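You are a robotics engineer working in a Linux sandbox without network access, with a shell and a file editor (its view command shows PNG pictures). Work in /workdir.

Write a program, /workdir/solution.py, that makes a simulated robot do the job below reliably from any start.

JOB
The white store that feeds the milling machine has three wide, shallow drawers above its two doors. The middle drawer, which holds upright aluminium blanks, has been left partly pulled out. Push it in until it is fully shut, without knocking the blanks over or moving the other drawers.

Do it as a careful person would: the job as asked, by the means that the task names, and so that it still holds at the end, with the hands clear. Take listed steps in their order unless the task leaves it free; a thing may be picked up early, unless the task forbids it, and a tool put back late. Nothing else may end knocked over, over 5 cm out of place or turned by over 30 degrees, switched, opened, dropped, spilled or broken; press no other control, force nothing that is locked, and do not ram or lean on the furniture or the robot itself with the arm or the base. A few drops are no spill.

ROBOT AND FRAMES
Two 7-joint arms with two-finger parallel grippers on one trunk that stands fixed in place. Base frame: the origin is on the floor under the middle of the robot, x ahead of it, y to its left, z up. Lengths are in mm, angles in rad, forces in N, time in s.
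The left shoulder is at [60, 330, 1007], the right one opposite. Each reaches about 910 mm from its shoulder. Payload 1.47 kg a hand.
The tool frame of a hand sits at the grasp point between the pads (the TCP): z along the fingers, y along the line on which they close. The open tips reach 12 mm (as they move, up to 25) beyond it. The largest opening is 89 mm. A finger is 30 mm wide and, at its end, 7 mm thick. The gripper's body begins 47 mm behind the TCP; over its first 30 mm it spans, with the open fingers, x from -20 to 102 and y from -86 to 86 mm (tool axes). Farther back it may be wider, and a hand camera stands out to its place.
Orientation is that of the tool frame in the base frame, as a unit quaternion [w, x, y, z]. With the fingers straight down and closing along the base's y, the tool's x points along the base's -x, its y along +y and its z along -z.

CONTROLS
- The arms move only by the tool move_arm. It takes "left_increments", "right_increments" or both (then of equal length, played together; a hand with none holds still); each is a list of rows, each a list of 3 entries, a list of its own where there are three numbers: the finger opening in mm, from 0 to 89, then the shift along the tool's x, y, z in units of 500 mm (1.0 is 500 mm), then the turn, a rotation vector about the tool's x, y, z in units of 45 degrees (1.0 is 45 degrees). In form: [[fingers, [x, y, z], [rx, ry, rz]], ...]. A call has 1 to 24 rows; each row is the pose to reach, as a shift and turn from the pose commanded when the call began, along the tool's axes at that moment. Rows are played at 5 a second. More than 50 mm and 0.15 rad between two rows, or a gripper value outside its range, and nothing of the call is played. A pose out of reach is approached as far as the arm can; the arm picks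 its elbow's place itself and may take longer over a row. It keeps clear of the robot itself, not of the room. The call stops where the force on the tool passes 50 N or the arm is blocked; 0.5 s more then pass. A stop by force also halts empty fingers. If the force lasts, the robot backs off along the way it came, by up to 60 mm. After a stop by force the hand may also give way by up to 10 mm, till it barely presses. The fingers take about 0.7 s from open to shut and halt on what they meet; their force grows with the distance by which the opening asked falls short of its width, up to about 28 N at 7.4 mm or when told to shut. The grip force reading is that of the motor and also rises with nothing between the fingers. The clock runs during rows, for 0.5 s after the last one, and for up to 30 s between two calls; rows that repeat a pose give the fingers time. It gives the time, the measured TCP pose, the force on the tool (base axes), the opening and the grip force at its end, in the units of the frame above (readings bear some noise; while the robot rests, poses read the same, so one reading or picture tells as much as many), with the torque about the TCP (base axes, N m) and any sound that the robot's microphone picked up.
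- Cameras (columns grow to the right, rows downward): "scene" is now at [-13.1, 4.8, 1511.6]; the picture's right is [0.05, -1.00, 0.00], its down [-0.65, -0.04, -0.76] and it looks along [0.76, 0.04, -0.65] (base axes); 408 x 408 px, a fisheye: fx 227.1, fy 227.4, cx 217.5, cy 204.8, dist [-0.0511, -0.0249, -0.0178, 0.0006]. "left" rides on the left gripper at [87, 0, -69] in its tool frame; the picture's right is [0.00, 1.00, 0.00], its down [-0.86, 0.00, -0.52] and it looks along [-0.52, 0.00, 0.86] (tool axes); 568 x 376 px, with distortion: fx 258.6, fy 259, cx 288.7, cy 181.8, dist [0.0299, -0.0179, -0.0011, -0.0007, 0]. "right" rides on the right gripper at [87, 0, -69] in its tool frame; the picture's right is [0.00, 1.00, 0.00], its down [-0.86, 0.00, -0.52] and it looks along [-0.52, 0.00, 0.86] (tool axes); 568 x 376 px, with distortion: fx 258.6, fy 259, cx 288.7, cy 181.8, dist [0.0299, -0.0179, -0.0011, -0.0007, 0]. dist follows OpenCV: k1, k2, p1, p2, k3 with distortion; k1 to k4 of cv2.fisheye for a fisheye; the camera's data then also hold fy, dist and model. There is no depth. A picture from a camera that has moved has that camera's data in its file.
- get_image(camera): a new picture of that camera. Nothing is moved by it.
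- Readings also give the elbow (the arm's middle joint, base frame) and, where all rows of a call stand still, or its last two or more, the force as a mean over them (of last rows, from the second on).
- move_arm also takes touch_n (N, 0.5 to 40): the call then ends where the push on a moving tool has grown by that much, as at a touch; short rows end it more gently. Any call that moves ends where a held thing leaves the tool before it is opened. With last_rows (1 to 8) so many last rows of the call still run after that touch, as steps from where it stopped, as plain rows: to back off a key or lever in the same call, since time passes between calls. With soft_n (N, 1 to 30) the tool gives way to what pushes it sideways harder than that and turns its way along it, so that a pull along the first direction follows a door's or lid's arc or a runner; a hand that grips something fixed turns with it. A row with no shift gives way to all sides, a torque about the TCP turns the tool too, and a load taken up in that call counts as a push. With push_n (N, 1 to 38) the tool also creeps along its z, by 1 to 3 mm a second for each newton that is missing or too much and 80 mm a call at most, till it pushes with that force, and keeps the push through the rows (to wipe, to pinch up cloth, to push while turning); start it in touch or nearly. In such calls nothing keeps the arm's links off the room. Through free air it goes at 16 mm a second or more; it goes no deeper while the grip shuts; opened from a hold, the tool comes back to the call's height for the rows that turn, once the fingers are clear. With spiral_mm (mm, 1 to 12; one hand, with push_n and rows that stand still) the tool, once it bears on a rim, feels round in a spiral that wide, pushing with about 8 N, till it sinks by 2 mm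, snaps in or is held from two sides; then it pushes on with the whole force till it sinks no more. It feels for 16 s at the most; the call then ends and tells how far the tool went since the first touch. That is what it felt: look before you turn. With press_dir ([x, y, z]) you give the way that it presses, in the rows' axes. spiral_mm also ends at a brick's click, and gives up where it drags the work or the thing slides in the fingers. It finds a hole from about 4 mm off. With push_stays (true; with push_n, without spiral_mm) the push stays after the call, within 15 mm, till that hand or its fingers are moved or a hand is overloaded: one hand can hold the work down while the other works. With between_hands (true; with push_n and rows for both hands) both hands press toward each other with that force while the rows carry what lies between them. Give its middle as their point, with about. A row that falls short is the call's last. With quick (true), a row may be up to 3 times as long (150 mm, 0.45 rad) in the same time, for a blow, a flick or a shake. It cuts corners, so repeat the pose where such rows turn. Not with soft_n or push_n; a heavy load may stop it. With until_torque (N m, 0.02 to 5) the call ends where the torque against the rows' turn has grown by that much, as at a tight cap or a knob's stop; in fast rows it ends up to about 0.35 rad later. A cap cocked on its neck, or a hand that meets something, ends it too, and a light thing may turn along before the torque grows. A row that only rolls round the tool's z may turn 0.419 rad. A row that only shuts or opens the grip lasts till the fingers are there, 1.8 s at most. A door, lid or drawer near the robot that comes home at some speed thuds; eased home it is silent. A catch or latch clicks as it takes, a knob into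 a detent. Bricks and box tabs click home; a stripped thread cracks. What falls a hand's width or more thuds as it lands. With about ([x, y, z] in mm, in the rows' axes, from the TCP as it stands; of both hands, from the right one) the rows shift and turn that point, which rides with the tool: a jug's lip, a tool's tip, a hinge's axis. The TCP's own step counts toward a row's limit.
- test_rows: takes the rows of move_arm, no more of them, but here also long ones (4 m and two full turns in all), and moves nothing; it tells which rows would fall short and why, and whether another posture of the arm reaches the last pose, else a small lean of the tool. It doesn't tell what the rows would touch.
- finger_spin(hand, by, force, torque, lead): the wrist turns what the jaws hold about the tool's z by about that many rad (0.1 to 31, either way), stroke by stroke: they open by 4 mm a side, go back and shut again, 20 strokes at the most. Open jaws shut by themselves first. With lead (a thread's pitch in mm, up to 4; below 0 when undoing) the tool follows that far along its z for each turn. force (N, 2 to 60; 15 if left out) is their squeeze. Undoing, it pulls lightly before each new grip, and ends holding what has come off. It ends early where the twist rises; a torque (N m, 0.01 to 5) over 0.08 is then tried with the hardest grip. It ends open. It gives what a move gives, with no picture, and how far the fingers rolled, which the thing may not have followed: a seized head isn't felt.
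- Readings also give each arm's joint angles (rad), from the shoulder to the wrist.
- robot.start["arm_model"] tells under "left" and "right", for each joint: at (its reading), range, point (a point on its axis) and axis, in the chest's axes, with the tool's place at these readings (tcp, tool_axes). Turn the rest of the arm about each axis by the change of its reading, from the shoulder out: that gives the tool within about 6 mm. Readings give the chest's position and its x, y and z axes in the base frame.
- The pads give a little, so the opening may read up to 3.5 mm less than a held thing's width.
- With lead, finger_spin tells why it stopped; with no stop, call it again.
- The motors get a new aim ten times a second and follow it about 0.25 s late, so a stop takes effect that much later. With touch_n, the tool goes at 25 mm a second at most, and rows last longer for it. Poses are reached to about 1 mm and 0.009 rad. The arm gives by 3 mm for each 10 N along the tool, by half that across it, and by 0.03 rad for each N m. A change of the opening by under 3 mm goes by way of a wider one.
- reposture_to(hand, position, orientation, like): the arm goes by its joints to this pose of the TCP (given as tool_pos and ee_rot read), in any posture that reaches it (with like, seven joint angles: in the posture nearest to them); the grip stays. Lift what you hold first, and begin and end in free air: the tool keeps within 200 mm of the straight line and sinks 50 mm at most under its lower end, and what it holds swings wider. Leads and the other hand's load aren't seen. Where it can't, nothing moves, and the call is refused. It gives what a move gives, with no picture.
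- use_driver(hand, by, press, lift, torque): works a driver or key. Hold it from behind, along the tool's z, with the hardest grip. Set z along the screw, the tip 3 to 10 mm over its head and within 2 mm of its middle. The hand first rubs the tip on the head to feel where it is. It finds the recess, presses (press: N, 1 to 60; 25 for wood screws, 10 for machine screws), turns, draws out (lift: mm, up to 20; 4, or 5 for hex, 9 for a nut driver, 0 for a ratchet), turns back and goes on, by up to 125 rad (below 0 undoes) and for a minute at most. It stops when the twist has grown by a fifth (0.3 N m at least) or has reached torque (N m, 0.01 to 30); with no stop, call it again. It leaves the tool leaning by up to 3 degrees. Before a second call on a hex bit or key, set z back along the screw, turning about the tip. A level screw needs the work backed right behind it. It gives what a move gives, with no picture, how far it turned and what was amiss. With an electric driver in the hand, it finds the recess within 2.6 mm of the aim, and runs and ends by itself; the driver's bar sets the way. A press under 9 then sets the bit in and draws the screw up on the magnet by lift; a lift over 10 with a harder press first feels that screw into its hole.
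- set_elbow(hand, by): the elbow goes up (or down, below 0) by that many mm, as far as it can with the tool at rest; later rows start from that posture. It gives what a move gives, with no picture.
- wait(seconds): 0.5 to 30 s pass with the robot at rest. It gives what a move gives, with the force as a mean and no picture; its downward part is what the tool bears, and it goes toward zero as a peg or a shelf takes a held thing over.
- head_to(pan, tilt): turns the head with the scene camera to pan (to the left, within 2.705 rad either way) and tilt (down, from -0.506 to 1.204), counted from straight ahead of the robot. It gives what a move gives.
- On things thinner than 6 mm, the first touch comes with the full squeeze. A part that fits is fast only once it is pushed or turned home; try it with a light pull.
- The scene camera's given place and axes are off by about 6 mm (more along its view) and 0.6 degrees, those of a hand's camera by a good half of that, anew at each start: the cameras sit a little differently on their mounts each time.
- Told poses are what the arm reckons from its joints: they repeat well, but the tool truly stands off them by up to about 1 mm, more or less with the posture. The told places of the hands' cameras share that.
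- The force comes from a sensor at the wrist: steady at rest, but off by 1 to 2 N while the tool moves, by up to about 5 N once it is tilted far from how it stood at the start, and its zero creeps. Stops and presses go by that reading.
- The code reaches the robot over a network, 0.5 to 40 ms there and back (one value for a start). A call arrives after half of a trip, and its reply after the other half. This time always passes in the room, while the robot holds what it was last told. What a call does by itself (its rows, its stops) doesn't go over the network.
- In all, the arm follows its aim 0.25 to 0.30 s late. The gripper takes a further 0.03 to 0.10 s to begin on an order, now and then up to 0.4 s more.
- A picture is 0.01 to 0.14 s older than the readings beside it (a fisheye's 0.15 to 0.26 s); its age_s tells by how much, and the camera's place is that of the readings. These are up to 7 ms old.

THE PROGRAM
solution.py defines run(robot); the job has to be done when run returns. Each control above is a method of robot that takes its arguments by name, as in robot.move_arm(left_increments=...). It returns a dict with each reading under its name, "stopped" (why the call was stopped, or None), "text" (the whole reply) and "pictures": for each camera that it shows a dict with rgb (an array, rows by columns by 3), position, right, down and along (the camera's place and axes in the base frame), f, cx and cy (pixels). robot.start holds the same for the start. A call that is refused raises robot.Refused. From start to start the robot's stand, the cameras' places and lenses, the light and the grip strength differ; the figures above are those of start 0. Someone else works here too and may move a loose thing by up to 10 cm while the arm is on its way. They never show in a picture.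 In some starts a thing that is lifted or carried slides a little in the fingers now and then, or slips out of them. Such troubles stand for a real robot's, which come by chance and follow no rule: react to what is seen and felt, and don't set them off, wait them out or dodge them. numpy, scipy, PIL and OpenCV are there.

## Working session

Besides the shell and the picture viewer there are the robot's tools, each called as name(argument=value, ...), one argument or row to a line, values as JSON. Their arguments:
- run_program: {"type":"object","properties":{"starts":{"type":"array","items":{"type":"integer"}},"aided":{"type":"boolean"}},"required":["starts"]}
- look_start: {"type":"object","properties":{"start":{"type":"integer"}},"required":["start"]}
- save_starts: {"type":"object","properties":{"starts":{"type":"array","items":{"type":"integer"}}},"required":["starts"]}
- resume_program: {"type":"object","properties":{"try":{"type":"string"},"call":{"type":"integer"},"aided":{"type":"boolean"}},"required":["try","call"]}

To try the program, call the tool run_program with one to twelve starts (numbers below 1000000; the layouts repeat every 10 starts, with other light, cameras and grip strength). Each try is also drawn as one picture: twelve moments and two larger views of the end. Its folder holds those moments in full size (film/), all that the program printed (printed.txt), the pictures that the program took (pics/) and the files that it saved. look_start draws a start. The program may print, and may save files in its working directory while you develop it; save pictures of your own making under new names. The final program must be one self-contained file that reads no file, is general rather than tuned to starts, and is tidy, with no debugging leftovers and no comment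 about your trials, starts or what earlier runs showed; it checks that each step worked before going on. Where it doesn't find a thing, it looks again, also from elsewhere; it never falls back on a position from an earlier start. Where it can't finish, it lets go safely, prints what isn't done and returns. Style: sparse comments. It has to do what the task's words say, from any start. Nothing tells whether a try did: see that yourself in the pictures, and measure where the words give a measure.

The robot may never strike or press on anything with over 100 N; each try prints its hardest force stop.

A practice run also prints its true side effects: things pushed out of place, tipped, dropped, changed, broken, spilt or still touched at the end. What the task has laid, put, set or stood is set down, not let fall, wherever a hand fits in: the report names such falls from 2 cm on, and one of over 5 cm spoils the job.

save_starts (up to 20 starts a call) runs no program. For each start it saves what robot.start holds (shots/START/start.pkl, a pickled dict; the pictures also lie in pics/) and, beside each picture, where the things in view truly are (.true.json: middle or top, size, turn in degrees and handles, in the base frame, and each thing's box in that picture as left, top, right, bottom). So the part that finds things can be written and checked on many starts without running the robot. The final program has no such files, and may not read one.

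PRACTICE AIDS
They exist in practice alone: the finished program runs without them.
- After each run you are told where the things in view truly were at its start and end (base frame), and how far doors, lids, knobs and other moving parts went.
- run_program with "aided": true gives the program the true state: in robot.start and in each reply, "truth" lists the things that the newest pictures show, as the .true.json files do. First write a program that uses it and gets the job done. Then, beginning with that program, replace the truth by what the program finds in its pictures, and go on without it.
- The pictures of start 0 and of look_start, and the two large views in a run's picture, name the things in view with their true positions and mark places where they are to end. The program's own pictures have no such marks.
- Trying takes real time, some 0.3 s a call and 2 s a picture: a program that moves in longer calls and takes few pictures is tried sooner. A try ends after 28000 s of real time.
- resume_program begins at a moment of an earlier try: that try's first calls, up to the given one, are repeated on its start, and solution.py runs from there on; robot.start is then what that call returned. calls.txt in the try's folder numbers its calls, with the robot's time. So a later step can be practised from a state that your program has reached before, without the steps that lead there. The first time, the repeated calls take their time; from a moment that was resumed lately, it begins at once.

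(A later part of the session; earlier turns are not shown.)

View /workdir/runs/003_start0/film.png

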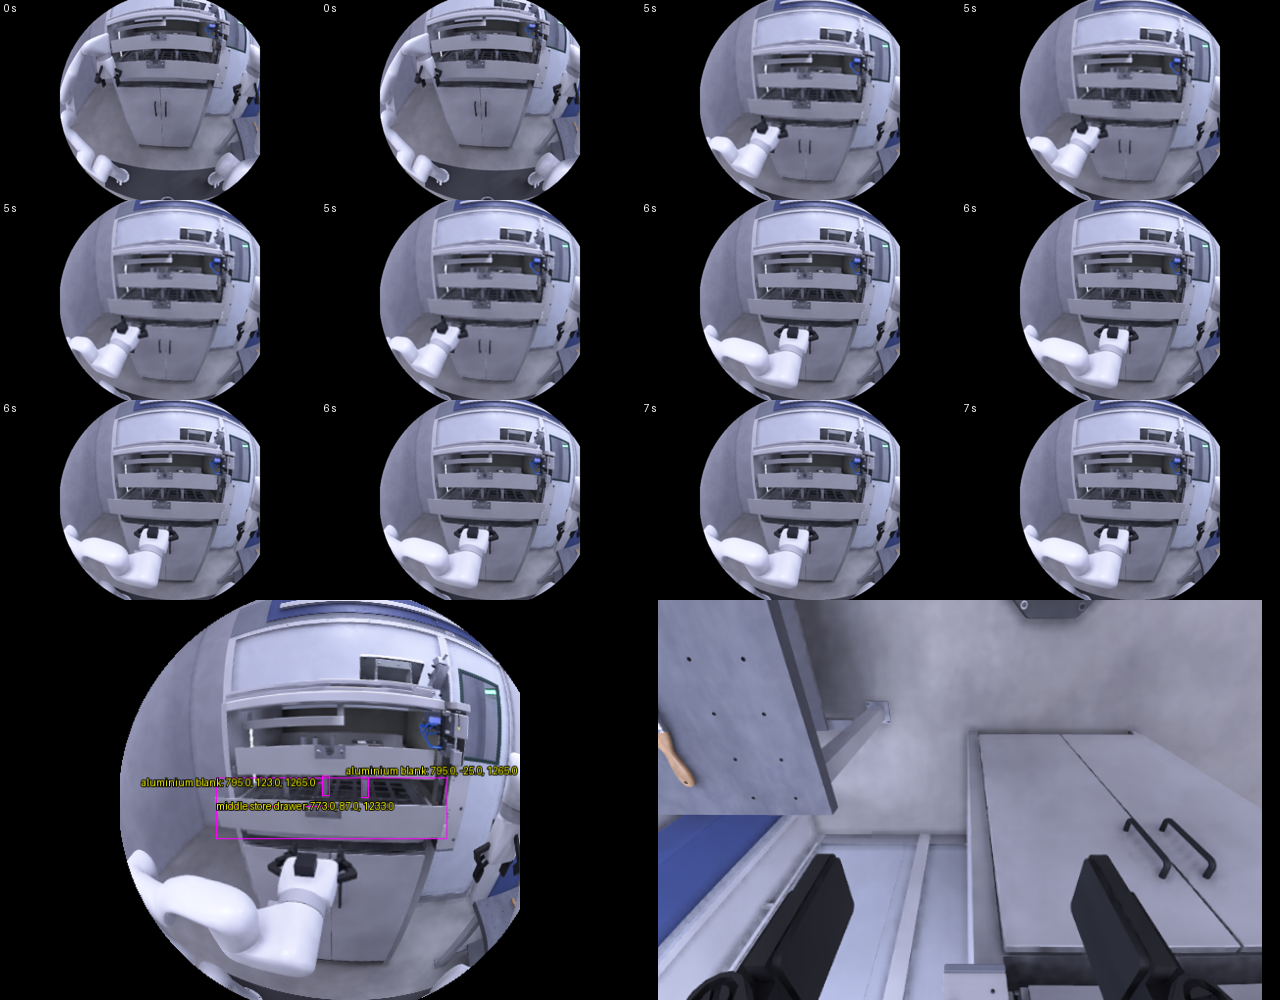

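View /workdir/runs/003_start0/pics/017_left.png

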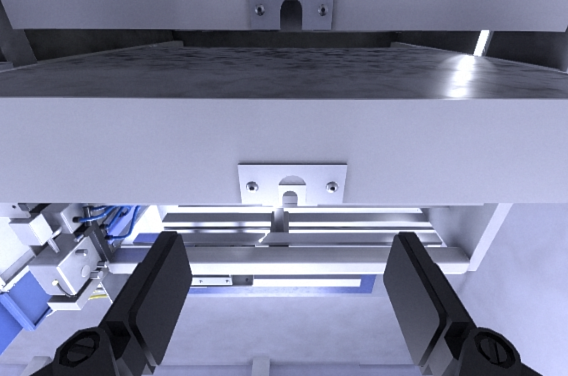

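```bash
cd /workdir; cat runs/003_start0/pics/017_left.json runs/003_start0/pics/018_scene.json
```

```text
{"position": [309.8, 85.6, 1173.5], "right": [-0.003, 1.0, 0.0037], "down": [-0.5147, -0.0048, 0.8574], "along": [0.8574, 0.0007, 0.5147], "f": 258.6, "cx": 288.7, "cy": 181.8, "fy": 259.0, "dist": [0.0299, -0.0179, -0.0011, -0.0007, 0], "model": "radial", "age_s": 0.051}{"position": [-4.4, 9.7, 1540.9], "right": [0.1009, -0.9949, -0.0001], "down": [-0.3856, -0.039, -0.9219], "along": [0.9172, 0.093, -0.3875], "f": 227.1, "cx": 217.5, "cy": 204.8, "fy": 227.4, "dist": [-0.0511, -0.0249, -0.0178, 0.0006], "model": "fisheye", "age_s": 0.183}
```

```bash
cd /workdir; cat > geo.py <<'EOF'
import numpy as np, cv2, json
from PIL import Image
def load(p):
    c=json.load(open(p+'.json')); c={k:(np.array(v) if isinstance(v,list) else v) for k,v in c.items()}
    c['rgb']=np.array(Image.open(p+'.png').convert('RGB')); return c
def K(c): return np.array([[c['f'],0,c['cx']],[0,c['fy'],c['cy']],[0,0,1.]])
def axes(c): return np.array([c['right'],c['down'],c['along']])
def project(c,P):
    q=(np.asarray(P,float)-c['position'])@axes(c).T
    z=np.maximum(q[...,2],1e-3); x=q[...,0]/z; y=q[...,1]/z; d=c['dist']
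    r2=x*x+y*y
    if c['model']=='fisheye':
        r=np.sqrt(r2)+1e-12; t=np.arctan(r); t2=t*t
        s=t*(1+t2*(d[0]+t2*(d[1]+t2*(d[2]+t2*d[3]))))/r
        u,v=x*s,y*s
    else:
        s=1+r2*(d[0]+r2*(d[1]+r2*d[4]))
        u=x*s+2*d[2]*x*y+d[3]*(r2+2*x*x); v=y*s+d[2]*(r2+2*y*y)+2*d[3]*x*y
    return np.stack([c['f']*u+c['cx'],c['fy']*v+c['cy']],-1)
def ray(c,uv):
    p=np.array(uv,float).reshape(-1,1,2)
    n=(cv2.fisheye.undistortPoints(p,K(c),c['dist']) if c['model']=='fisheye' else cv2.undistortPoints(p,K(c),c['dist'])).reshape(-1,2)
    d=np.c_[n,np.ones(len(n))]@axes(c); return (d/np.linalg.norm(d,axis=1)[:,None]).squeeze()
def tri(obs):
    A=np.zeros((3,3));b=np.zeros(3)
    for c,uv in obs:
        d=ray(c,uv);M=np.eye(3)-np.outer(d,d);A+=M;b+=M@c['position']
    return np.linalg.solve(A,b)
def ortho(c,x,y0,y1,z0,z1,s=1):
    Y,Z=np.meshgrid(np.arange(y1,y0,-s),np.arange(z1,z0,-s))
    uv=project(c,np.stack([np.full(Y.shape,x),Y,Z],-1)).astype('float32')
    return cv2.remap(c['rgb'],uv[...,0],uv[...,1],cv2.INTER_CUBIC)
EOF
python3 -c "
from geo import *
a=load('runs/003_start0/pics/017_left');b=load('runs/003_start0/pics/018_scene')
ims=[ortho(c,x,-350,500,1100,1500) for x in (515,675) for c in (a,b)]
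Image.fromarray(np.vstack([np.hstack(ims[:2]),np.hstack(ims[2:])])).save('/tmp/m.png')
"
```

```text
(no output)
```

View /tmp/m.png

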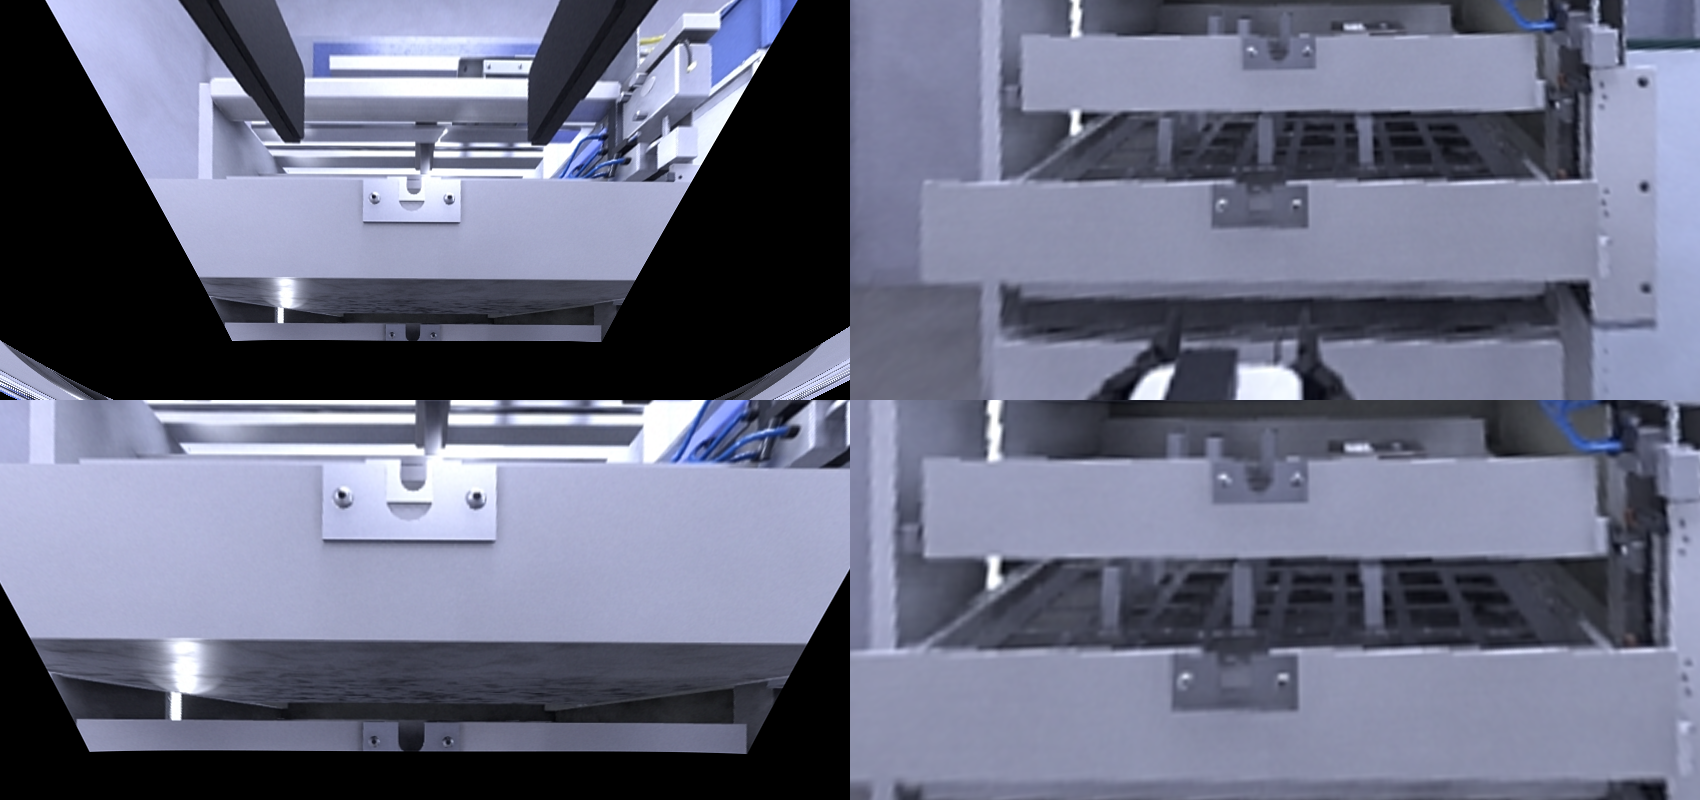

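```bash
cd /workdir; cat > solution.py <<'EOF'
import numpy as np, pickle
from scipy.spatial.transform import Rotation as Rot

def pose(r,h):
    q=r[h+'_ee_rot']; return np.array(r[h+'_tool_pos']), Rot.from_quat([q[1],q[2],q[3],q[0]])
def rows(r,h,p1,R1,w,step=35,ast=0.12):
    p,R=pose(r,h)
    d=R.inv().apply(np.array(p1)-p); rv=(R.inv()*R1).as_rotvec()
    n=max(1,int(np.ceil(max(np.linalg.norm(d)/step,np.linalg.norm(rv)/ast))))
    return [[w,(d*k/n/500).tolist(),(rv*k/n/(np.pi/4)).tolist()] for k in range(1,n+1)]
def show(t,r,h='left'):
    print(t,r['time_s'],r['stopped'],r[h+'_tool_pos'],r[h+'_ft_force'],r[h+'_moment'],r[h+'_width'],[l for l in r['text'].split('\n') if 'sound' in l or 'hear' in l])
def run(robot):
    r=robot.start
    tr=r['truth']; tr=tr['things'] if isinstance(tr,dict) else tr
    d=[t for t in tr if 'drawer' in t['name']][0]
    x=d['handles'][0][0]+5; y=d['centre'][1]
    FWD=Rot.from_matrix(np.array([[0,0,-1],[0,1,0],[1,0,0]]).T)
    LOOK=Rot.from_euler('y',0.54)*FWD
    r=robot.head_to(pan=0.0,tilt=0.4)
    robot.get_image(camera='scene')
    for dy in (70,0,-70):
        r=robot.move_arm(left_increments=rows(r,'left',[x-115,y+dy,1345],LOOK,89)); show('look',r)
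        robot.get_image(camera='left')
    r=robot.move_arm(left_increments=rows(r,'left',[x-70,y,1248],FWD,0)); show('fwd',r)
    r=robot.move_arm(left_increments=[[0,[0,0,0],[0,0,0]]]*3); show('shut',r)
    r=robot.move_arm(left_increments=rows(r,'left',[x,y,1248],FWD,0,4),touch_n=3); show('touch',r); print(r['text'])
    for i in range(40):
        p,_=pose(r,'left')
        r=robot.move_arm(left_increments=[[0,[0,0,k*2/500],[0,0,0]] for k in range(1,6 if p[0]<x+115 else 2)],touch_n=20); show('push',r)
        if r['left_ft_force'][0]<-30: break
    print(r['text'])
    r=robot.move_arm(left_increments=rows(r,'left',[x+60,y,1248],FWD,0,10)); show('back',r)
    for dy in (70,0,-70):
        r=robot.move_arm(left_increments=rows(r,'left',[x+160-150,y+dy,1345],LOOK,89)); show('look',r)
        robot.get_image(camera='left')
    r=robot.move_arm(left_increments=rows(r,'left',[380,330,1260],LOOK,89)); show('away',r)
    robot.get_image(camera='scene')
EOF
```

```text
(no output)
```

run_program(
  starts=[0],
  aided=true,
)

```text
start 0: the program ran to its end; ended at 55 s after 46 calls; force stops 0; side effects: none; picture: runs/004_start0/film.png
truly, at the start (base frame, mm): middle store drawer middle [773.0, 87.0, 1233.0], slid to 160.0 (shut 0.0, open 540.0); aluminium blank middle [795.0, 271.0, 1265.0], turned -180.0 degrees; aluminium blank middle [795.0, 123.0, 1265.0], turned -179.0 degrees
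truly, at the end (base frame, mm): middle store drawer middle [933.0, 87.0, 1233.0], slid to -0.0 (shut 0.0, open 540.0)
truly, parts that move: middle store drawer slides from 0 (shut) to 540 (open) mm: 160 at the start, -0 to 160 on the way, -0 at the end; top store drawer slides from 0 (shut) to 540 (open) mm: 0 at the start, 0 to 0 on the way, 0 at the end; bottom store drawer slides from 0 (shut) to 540 (open) mm: 0 at the start, 0 to 0 on the way, 0 at the end
-6.7, 1.3, -0.6] [0.0, 0.0, 0.01] 0.0 []
push 31.1 None [602.5, 86.7, 1248.3] [-7.3, 1.3, -0.6] [0.01, -0.01, 0.05] 0.0 []
push 32.7 None [613.0, 86.6, 1248.4] [-6.6, 1.5, -0.3] [-0.01, 0.01, 0.02] 0.0 []
push 34.3 None [622.9, 86.4, 1248.3] [-7.4, 1.6, -0.3] [0.01, 0.0, 0.04] 0.0 []
push 35.9 None [633.2, 86.4, 1248.3] [-7.0, 1.2, -0.1] [-0.01, 0.02, 0.03] 0.0 []
push 36.6 None [634.9, 86.7, 1248.4] [-7.2, 1.4, -0.1] [-0.01, 0.02, 0.02] 0.0 []
push 37.4 None [636.7, 86.7, 1248.4] [-7.1, 1.3, -0.4] [0.01, 0.0, 0.01] 0.0 []
push 38.2 None [639.3, 86.8, 1248.6] [-6.8, 1.1, -0.4] [-0.01, 0.02, 0.02] 0.0 []
push 39.0 None [640.9, 86.6, 1248.5] [-7.5, 1.6, 0.1] [-0.01, 0.0, 0.03] 0.0 []
push 39.8 None [643.8, 86.7, 1248.5] [-6.3, 1.0, -0.5] [0.01, -0.02, 0.02] 0.0 []
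push 40.6 None [645.2, 86.4, 1248.5] [-7.1, 0.9, -0.5] [-0.02, 0.02, 0.02] 0.0 ['heard: thud']
push 41.4 None [645.7, 86.4, 1248.5] [-12.0, 2.6, -0.6] [0.0, 0.01, 0.06] 0.0 []
push 42.2 None [645.7, 86.4, 1248.5] [-17.5, 4.4, -0.5] [0.01, 0.02, 0.11] 0.0 []
push 43.0 None [645.7, 86.3, 1248.5] [-23.2, 6.5, -0.3] [0.02, 0.05, 0.14] 0.0 []
push 43.8 None [645.7, 86.3, 1248.5] [-29.5, 8.5, -0.3] [0.02, 0.04, 0.19] 0.0 []
push 44.6 None [645.7, 86.3, 1248.5] [-34.9, 10.3, 0.0] [0.01, 0.04, 0.23] 0.0 []
time_s: 44.6
left_tool_pos: [645.7, 86.3, 1248.5]
left_ee_rot: [0.707, -0.002, 0.707, 0.002]
left_ft_force: [-34.9, 10.3, 0.0]
left_moment: [0.01, 0.04, 0.23]
left_width: 0.0
left_finger_force: 22.1
left_joint angles: [1.508, -0.12, -0.96, 1.916, -2.063, 0.637, -1.096]
left_elbow: [103.0, 338.1, 1300.9]
right_tool_pos: [325.8, -329.6, 1229.7]
right_ee_rot: [0.001, 0.0, 1.0, 0.0]
right_ft_force: [-0.3, -0.2, -0.2]
right_moment: [0.03, -0.05, 0.0]
right_width: 88.9
right_finger_force: 0.0
right_joint angles: [-0.899, -0.653, 0.445, 1.738, 0.291, 1.991, 2.726]
right_elbow: [-10.2, -205.9, 1268.2]
left joints allow a turn about the tool's z of: [1.92, -5.236]
chest position: [-1.2, 0.3, 1007.2]
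chest axes: [[1.0, 0.0, 0.0013], [0.0, 1.0, -0.0004], [-0.0013, 0.0004, 1.0]]
head pan, tilt: [-0.002, 0.4]
back 46.8 None [586.7, 89.0, 1248.5] [-0.6, 0.2, -0.6] [0.0, -0.1, -0.02] 0.0 []
look 48.4 None [525.2, 155.0, 1344.1] [-0.1, -0.1, -0.6] [0.01, -0.09, 0.0] 88.9 []
look 49.5 None [525.7, 87.8, 1345.1] [-0.2, -0.1, -0.7] [-0.01, -0.1, 0.0] 88.9 []
look 51.6 None [525.9, 18.4, 1344.8] [-0.3, 0.1, -0.4] [0.0, -0.08, -0.02] 88.9 []
away 55.2 None [380.1, 329.4, 1261.5] [0.0, 0.1, -0.3] [0.01, -0.05, -0.01] 88.9 []
```

```bash
cd /workdir; head -48 runs/004_start0/printed.txt; ls runs/004_start0/pics; python3 -c "
from PIL import Image
import glob
f=sorted(glob.glob('runs/004_start0/pics/*left.png'))[1:]
W=Image.new('RGB',(568*3,376*2))
for i,p in enumerate(f): W.paste(Image.open(p).rotate(180),(568*(i%3),376*(i//3)))
W.save('/tmp/m.png')
"
```

```text
look 3.7 None [399.4, 156.7, 1345.1] [-0.2, -0.1, -0.4] [0.01, -0.05, 0.0] 88.9 []
look 4.7 None [401.2, 87.1, 1345.0] [0.0, 0.2, 0.2] [-0.01, 0.01, -0.03] 88.9 []
look 6.1 None [400.1, 17.5, 1345.0] [-0.2, -0.2, -0.1] [0.02, -0.02, 0.02] 88.9 []
fwd 7.7 None [444.3, 87.1, 1248.7] [-0.5, -0.1, -0.2] [0.0, -0.02, 0.01] 0.0 []
shut 8.9 None [444.5, 87.3, 1248.5] [-0.3, 0.1, -0.2] [0.0, -0.04, -0.01] 0.0 []
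touch 12.0 stopped in row 13 (left hand): the force on the tool changed by as much as was asked; the commanded pose now lies on the row's line, as far along as the tool got [485.9, 87.0, 1248.3] [-0.6, -0.1, -0.1] [0.0, -0.02, 0.02] 0.0 []
time_s: 12.0
left_tool_pos: [485.9, 87.0, 1248.3]
left_ee_rot: [0.709, -0.002, 0.705, 0.0]
left_ft_force: [-0.6, -0.1, -0.1]
left_moment: [0.0, -0.02, 0.02]
left_width: 0.0
left_finger_force: 22.7
left_joint angles: [1.457, -0.63, -0.478, 2.382, -1.965, 1.143, -1.314]
left_elbow: [68.9, 467.0, 1270.8]
right_tool_pos: [327.2, -330.1, 1229.2]
right_ee_rot: [0.0, 0.0, 1.0, 0.0]
right_ft_force: [-0.1, 0.0, -0.3]
right_moment: [-0.01, -0.01, 0.0]
right_width: 88.9
right_finger_force: 0.0
right_joint angles: [-0.899, -0.653, 0.445, 1.738, 0.291, 1.991, 2.726]
right_elbow: [-10.2, -205.9, 1268.2]
left joints allow a turn about the tool's z of: [1.745, -5.236]
chest position: [-0.1, -0.1, 1006.9]
chest axes: [[1.0, 0.0, 0.0], [0.0, 1.0, 0.0], [0.0, 0.0, 1.0]]
head pan, tilt: [-0.002, 0.4]
stopped in row 13 (left hand): the force on the tool changed by as much as was asked; the commanded pose now lies on the row's line, as far along as the tool got
push 13.6 None [493.2, 86.7, 1248.1] [-6.7, 2.4, -0.2] [0.03, 0.06, 0.06] 0.0 []
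push 15.2 None [503.3, 86.6, 1248.1] [-7.2, 2.9, -0.2] [0.04, 0.03, 0.04] 0.0 []
push 16.8 None [513.5, 86.4, 1248.2] [-7.4, 2.7, -0.3] [0.01, 0.05, 0.08] 0.0 []
push 18.3 None [523.1, 86.6, 1248.3] [-6.6, 2.4, -0.2] [0.05, 0.07, 0.07] 0.0 []
push 19.9 None [533.5, 86.6, 1248.2] [-7.0, 2.1, -0.3] [0.04, 0.04, 0.04] 0.0 []
push 21.5 None [543.7, 86.4, 1248.1] [-6.4, 2.1, -0.5] [0.01, 0.02, 0.03] 0.0 []
push 23.1 None [553.6, 86.6, 1248.1] [-6.8, 2.5, -0.1] [0.02, 0.04, 0.06] 0.0 []
push 24.7 None [562.7, 86.9, 1248.6] [-7.0, 1.5, -0.1] [0.01, 0.02, 0.03] 0.0 []
push 26.3 None [572.5, 86.7, 1248.2] [-7.6, 1.2, -0.2] [-0.02, 0.04, 0.04] 0.0 []
push 27.9 None [583.0, 86.8, 1248.2] [-6.5, 0.8, -0.4] [0.0, 0.01, 0.03] 0.0 []
push 29.5 None [593.2, 86.8, 1248.2] [-6.7, 1.3, -0.6] [0.0, 0.0, 0.01] 0.0 []
push 31.1 None [602.5, 86.7, 1248.3] [-7.3, 1.3, -0.6] [0.01, -0.01, 0.05] 0.0 []
push 32.7 None [613.0, 86.6, 1248.4] [-6.6, 1.5, -0.3] [-0.01, 0.01, 0.02] 0.0 []
push 34.3 None [622.9, 86.4, 1248.3] [-7.4, 1.6, -0.3] [0.01, 0.0, 0.04] 0.0 []
push 35.9 None [633.2, 86.4, 1248.3] [-7.0, 1.2, -0.1] [-0.01, 0.02, 0.03] 0.0 []
push 36.6 None [634.9, 86.7, 1248.4] [-7.2, 1.4, -0.1] [-0.01, 0.02, 0.02] 0.0 []
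push 37.4 None [636.7, 86.7, 1248.4] [-7.1, 1.3, -0.4] [0.01, 0.0, 0.01] 0.0 []
push 38.2 None [639.3, 86.8, 1248.6] [-6.8, 1.1, -0.4] [-0.01, 0.02, 0.02] 0.0 []
push 39.0 None [640.9, 86.6, 1248.5] [-7.5, 1.6, 0.1] [-0.01, 0.0, 0.03] 0.0 []
push 39.8 None [643.8, 86.7, 1248.5] [-6.3, 1.0, -0.5] [0.01, -0.02, 0.02] 0.0 []
000_left.json
000_left.png
000_right.json
000_right.png
000_scene.json
000_scene.png
002_scene.json
002_scene.png
004_left.json
004_left.png
006_left.json
006_left.png
008_left.json
008_left.png
047_left.json
047_left.png
050_left.json
050_left.png
052_left.json
052_left.png
055_scene.json
055_scene.png
```

View /tmp/m.png

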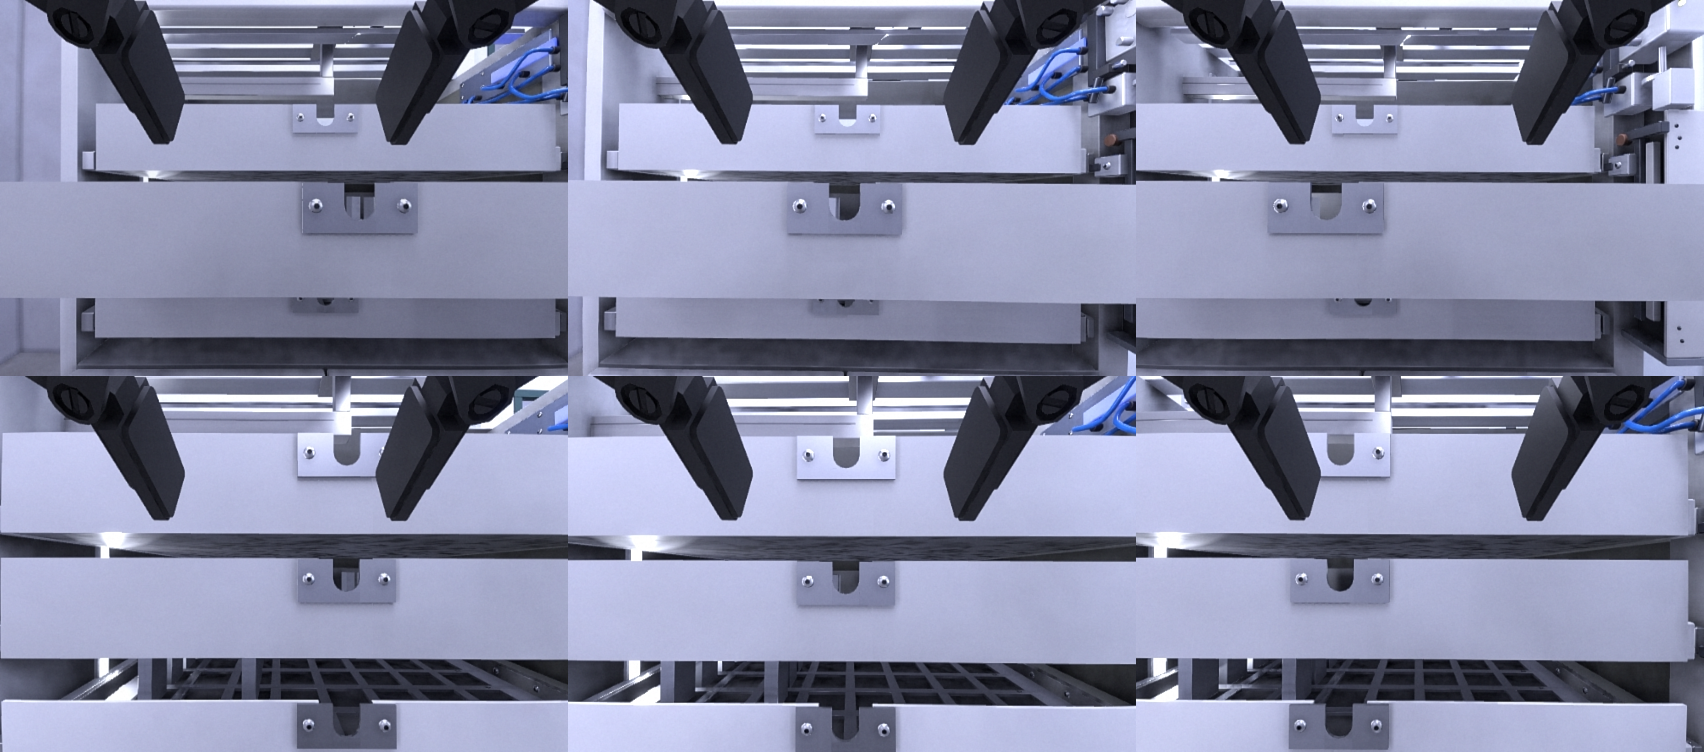

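View /workdir/runs/004_start0/film.png

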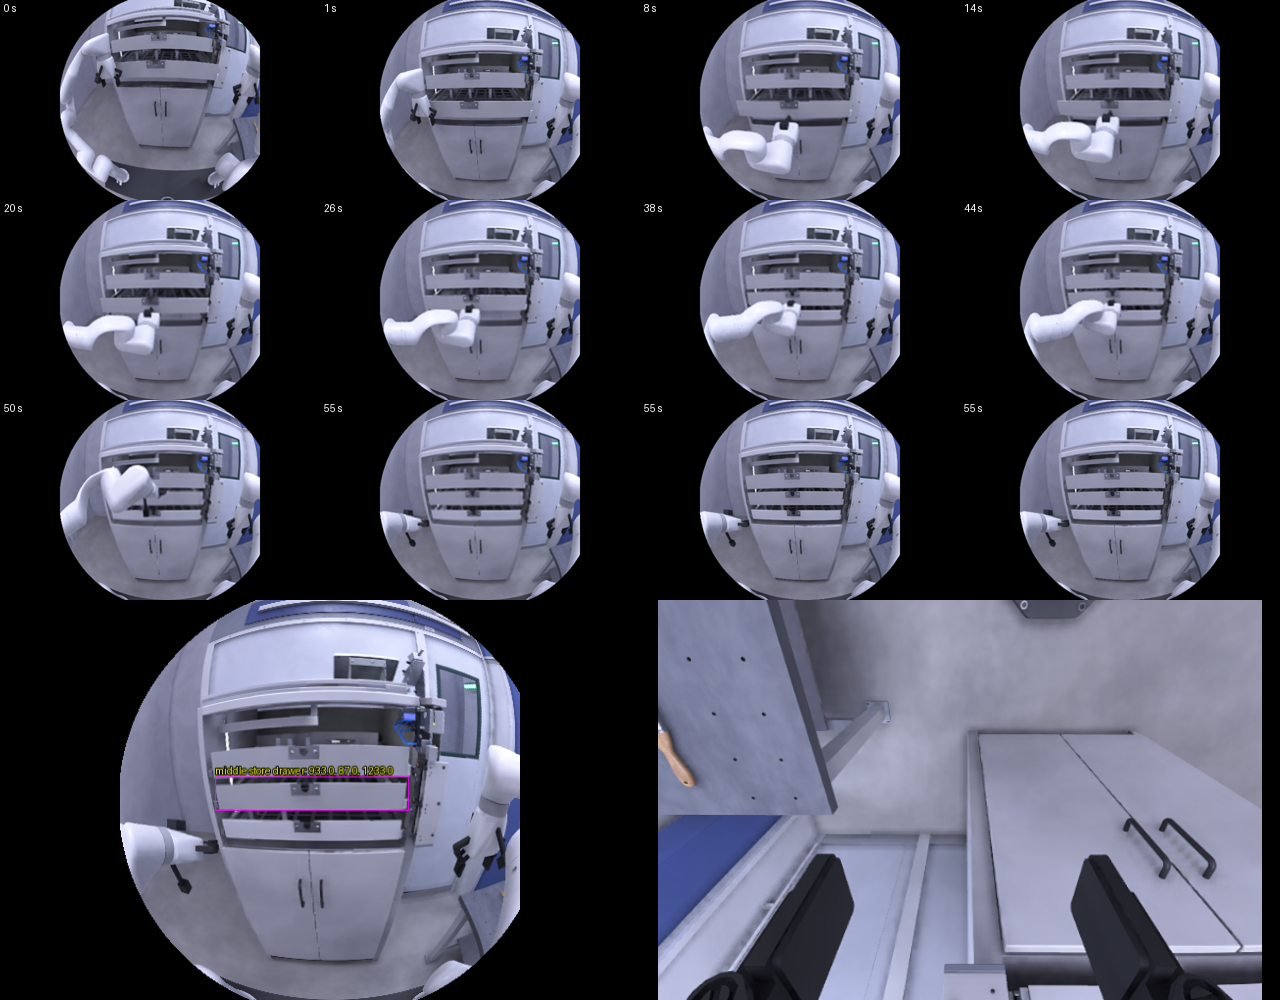

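```bash
cd /workdir; python3 -c "
from geo import *
from scipy.ndimage import gaussian_filter as G
P=lambda n:load('runs/004_start0/pics/%03d_left'%n)
def sweep(a,b,y,z,xs):
    out=[]
    for x in xs:
        A,B=[ortho(c,x,y-58,y+58,z-50,z-4,0.5).astype('f').mean(2) for c in (a,b)]
        A,B=[G(I,1)-G(I,6) for I in (A,B)]
        m=np.ones(A.shape,bool);m[:,116-40:116+40]=0
        out.append(np.corrcoef(A[m],B[m])[0,1])
    return xs[np.argmax(out)].round(2),max(out).round(2)
print(sweep(P(4),P(8),87,1320,np.arange(490,530,.25)),sweep(P(4),P(8),87,1440,np.arange(650,690,.25)))
for z in (1440,1320,1180): print(sweep(P(47),P(52),87,z,np.arange(650,690,.25)),sweep(P(47),P(50),87,z,np.arange(650,690,.25)))
A=ortho(P(6),511,7,167,1200,1340,0.2)
B=ortho(P(50),671,7,167,1120,1460,0.4)
W=np.zeros((850,1200,3),'uint8');W[:700,:800]=A;W[:,800:]=B
Image.fromarray(W).save('/tmp/m.png')
def peaks(p,c0,s,th):
    g=np.abs(np.gradient(G(p,1)))
    return [(round(c0-i*s,1),round(float(g[i]),1)) for i in range(1,len(g)-1) if g[i]>g[i-1] and g[i]>=g[i+1] and g[i]>th]
A=A.astype('f').mean(2);B=B.astype('f').mean(2)
print('z panel',peaks(A[:,:100].mean(1),1340,.2,.5));print('z plate',peaks(A[:,270:310].mean(1),1340,.2,.5))
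print('y plate',peaks(A[270:300].mean(0),167,.2,.5))
print('z panels',peaks(B[:,:50].mean(1),1460,.4,1));print('z plates',peaks(B[:,135:155].mean(1),1460,.4,1))
C=ortho(P(6),671,-300,480,1340,1400,0.5).astype('f').mean(2)
print('ends',peaks(C[10:40].mean(0),480,.5,1))
"
```

```text
(np.float64(505.75), np.float64(0.44)) (np.float64(666.25), np.float64(0.71))
(np.float64(686.5), np.float64(0.18)) (np.float64(667.5), np.float64(0.54))
(np.float64(666.75), np.float64(0.61)) (np.float64(666.75), np.float64(0.86))
(np.float64(669.25), np.float64(0.39)) (np.float64(684.5), np.float64(0.54))
z panel [(1327.6, 1.2), (1325.8, 16.6), (1323.2, 0.9), (1321.0, 1.4), (1319.4, 3.1), (1318.4, 2.2), (1317.0, 14.0), (1315.6, 1.1), (1221.2, 4.5)]
z plate [(1327.0, 1.5), (1325.6, 18.7), (1324.0, 2.5), (1322.4, 1.8), (1320.6, 1.2), (1317.8, 0.8), (1317.0, 0.6), (1316.0, 16.5), (1314.0, 0.8), (1274.0, 4.3), (1272.6, 3.0), (1272.0, 2.7), (1271.0, 1.9), (1270.2, 1.5), (1269.4, 1.2), (1221.6, 1.1), (1220.6, 16.7), (1218.8, 3.7), (1217.8, 1.7), (1213.8, 0.7), (1207.0, 1.1), (1206.6, 1.1), (1205.2, 1.8)]
y plate [(142.4, 0.8), (141.2, 1.1), (139.8, 0.7), (137.6, 1.0), (119.0, 0.5), (102.8, 0.7), (93.4, 1.5), (91.8, 0.7), (90.0, 1.1), (88.6, 1.0), (86.8, 0.6), (85.8, 0.8), (84.2, 0.6), (83.6, 0.7), (75.6, 0.6), (41.6, 2.1), (40.6, 1.5), (38.0, 2.1), (35.4, 0.6)]
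z panels [(1457.6, 19.9), (1455.2, 1.1), (1450.4, 10.0), (1448.4, 8.7), (1437.2, 10.9), (1340.8, 28.1), (1337.6, 2.2), (1334.0, 1.5), (1329.6, 3.2), (1327.6, 5.7), (1326.4, 1.2), (1324.4, 1.1), (1323.2, 2.5), (1320.0, 5.2), (1317.2, 29.2), (1315.2, 1.6), (1221.2, 19.5), (1196.8, 1.0), (1190.0, 1.2), (1185.6, 1.0), (1181.6, 33.9), (1179.2, 9.0), (1137.6, 3.0), (1136.0, 61.5)]
z plates [(1457.2, 18.0), (1454.8, 1.4), (1450.0, 13.2), (1448.0, 12.8), (1437.2, 16.0), (1397.6, 1.7), (1396.0, 36.4), (1394.0, 9.7), (1340.4, 26.6), (1336.4, 3.9), (1333.6, 4.9), (1331.2, 3.2), (1328.4, 3.6), (1326.8, 4.1), (1325.2, 2.6), (1322.4, 3.5), (1320.4, 1.9), (1318.0, 3.1), (1315.6, 27.6), (1314.0, 2.0), (1274.4, 4.4), (1272.0, 4.5), (1264.0, 1.1), (1220.8, 31.6), (1217.2, 1.1), (1215.2, 1.6), (1210.8, 9.9), (1208.4, 7.0), (1205.6, 4.8), (1202.8, 1.2), (1198.8, 2.0), (1195.6, 6.4), (1192.8, 6.4), (1191.6, 10.8), (1189.2, 5.4), (1177.6, 13.2), (1137.6, 1.4), (1136.0, 33.8)]
ends [(473.0, 1.2), (470.5, 1.7), (467.0, 13.0), (445.5, 1.6), (443.0, 18.7), (417.5, 22.0), (415.0, 1.9), (277.0, 11.5), (273.0, 10.0), (246.5, 7.6), (239.5, 16.8), (135.0, 1.9), (41.0, 3.6), (-64.5, 17.3), (-71.5, 6.5), (-75.0, 1.6), (-99.0, 10.0), (-103.0, 9.5), (-233.0, 1.2), (-237.0, 1.2), (-244.0, 9.5), (-268.0, 5.4), (-270.5, 15.8), (-282.5, 1.0), (-285.0, 1.1), (-289.5, 2.5), (-293.0, 8.3)]
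```

View /tmp/m.png

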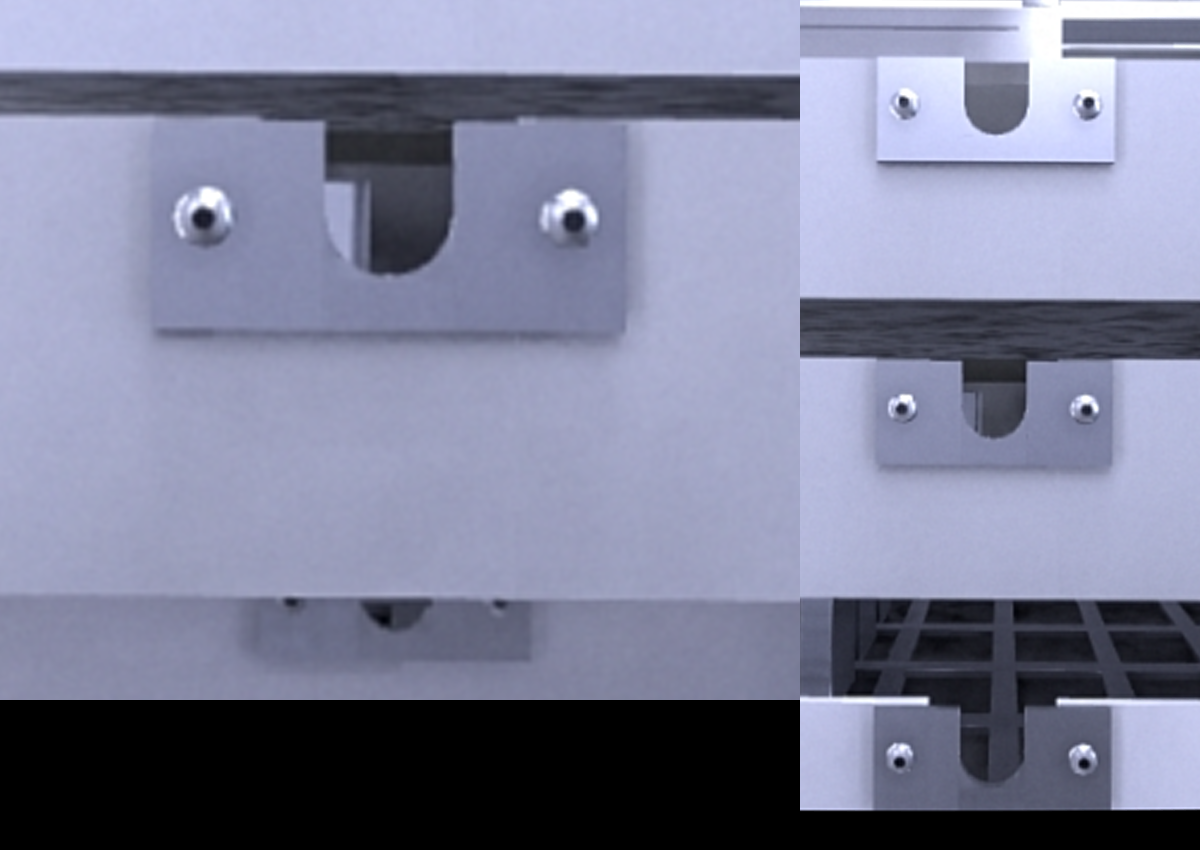

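```bash
cd /workdir; cat > solution.py <<'EOF'
import numpy as np, pickle
from scipy.spatial.transform import Rotation as Rot

def pose(r,h):
    q=r[h+'_ee_rot']; return np.array(r[h+'_tool_pos']), Rot.from_quat([q[1],q[2],q[3],q[0]])
def rows(r,h,p1,R1,w,step=35,ast=0.12):
    p,R=pose(r,h)
    d=R.inv().apply(np.array(p1)-p); rv=(R.inv()*R1).as_rotvec()
    n=max(1,int(np.ceil(max(np.linalg.norm(d)/step,np.linalg.norm(rv)/ast))))
    return [[w,(d*k/n/500).tolist(),(rv*k/n/(np.pi/4)).tolist()] for k in range(1,n+1)]
def show(t,r,h='left'):
    print(t,r['time_s'],(r['stopped'] or '')[:20],r[h+'_tool_pos'],r[h+'_ft_force'],r[h+'_joint angles'],[l for l in r['text'].split('\n') if 'sound' in l or 'hear' in l])
def run(robot):
    r=robot.start
    tr=r['truth']; tr=tr['things'] if isinstance(tr,dict) else tr
    d=[t for t in tr if 'drawer' in t['name']][0]
    x=d['handles'][0][0]+1; y=d['centre'][1]
    slow=[0.4,0.6,1.0,1.5][int(abs(r['head pan, tilt'][1])*1000)%4]
    FWD=Rot.from_matrix(np.array([[0,0,-1],[0,1,0],[1,0,0]]).T)
    LOOK=Rot.from_euler('y',0.54)*FWD
    r=robot.head_to(pan=0.0,tilt=0.4)
    robot.get_image(camera='scene')
    r=robot.move_arm(left_increments=rows(r,'left',[x-115,y,1345],LOOK,89)); show('look',r)
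    robot.get_image(camera='left')
    r=robot.move_arm(left_increments=rows(r,'left',[x-60,y,1248],FWD,0)+[]); show('fwd',r)
    r=robot.move_arm(left_increments=[[0,[0,0,0],[0,0,0]]]*3)
    r=robot.move_arm(left_increments=rows(r,'left',[x-10,y,1248],FWD,0,2.5),touch_n=3); show('touch',r)
    for e in (60,122):
        r=robot.move_arm(left_increments=rows(r,'left',[x+e,y,1248],FWD,0,4),touch_n=20); show('push',r)
    for i in range(5):
        r=robot.move_arm(left_increments=[[0,[0,0,k*slow/500],[0,0,0]] for k in range(1,25)],touch_n=12); show('slow %.1f'%slow,r)
        if r['left_ft_force'][0]<-14 or r['stopped']: break
    r=robot.move_arm(left_increments=rows(r,'left',[x+60,y,1248],FWD,0,10)); show('back',r)
    r=robot.move_arm(left_increments=rows(r,'left',[x-115,y,1345],LOOK,89)); show('look',r)
    robot.get_image(camera='left')
    r=robot.move_arm(left_increments=rows(r,'left',[380,330,1260],LOOK,89)); show('away',r)
    robot.get_image(camera='scene')
EOF
```

```text
(no output)
```

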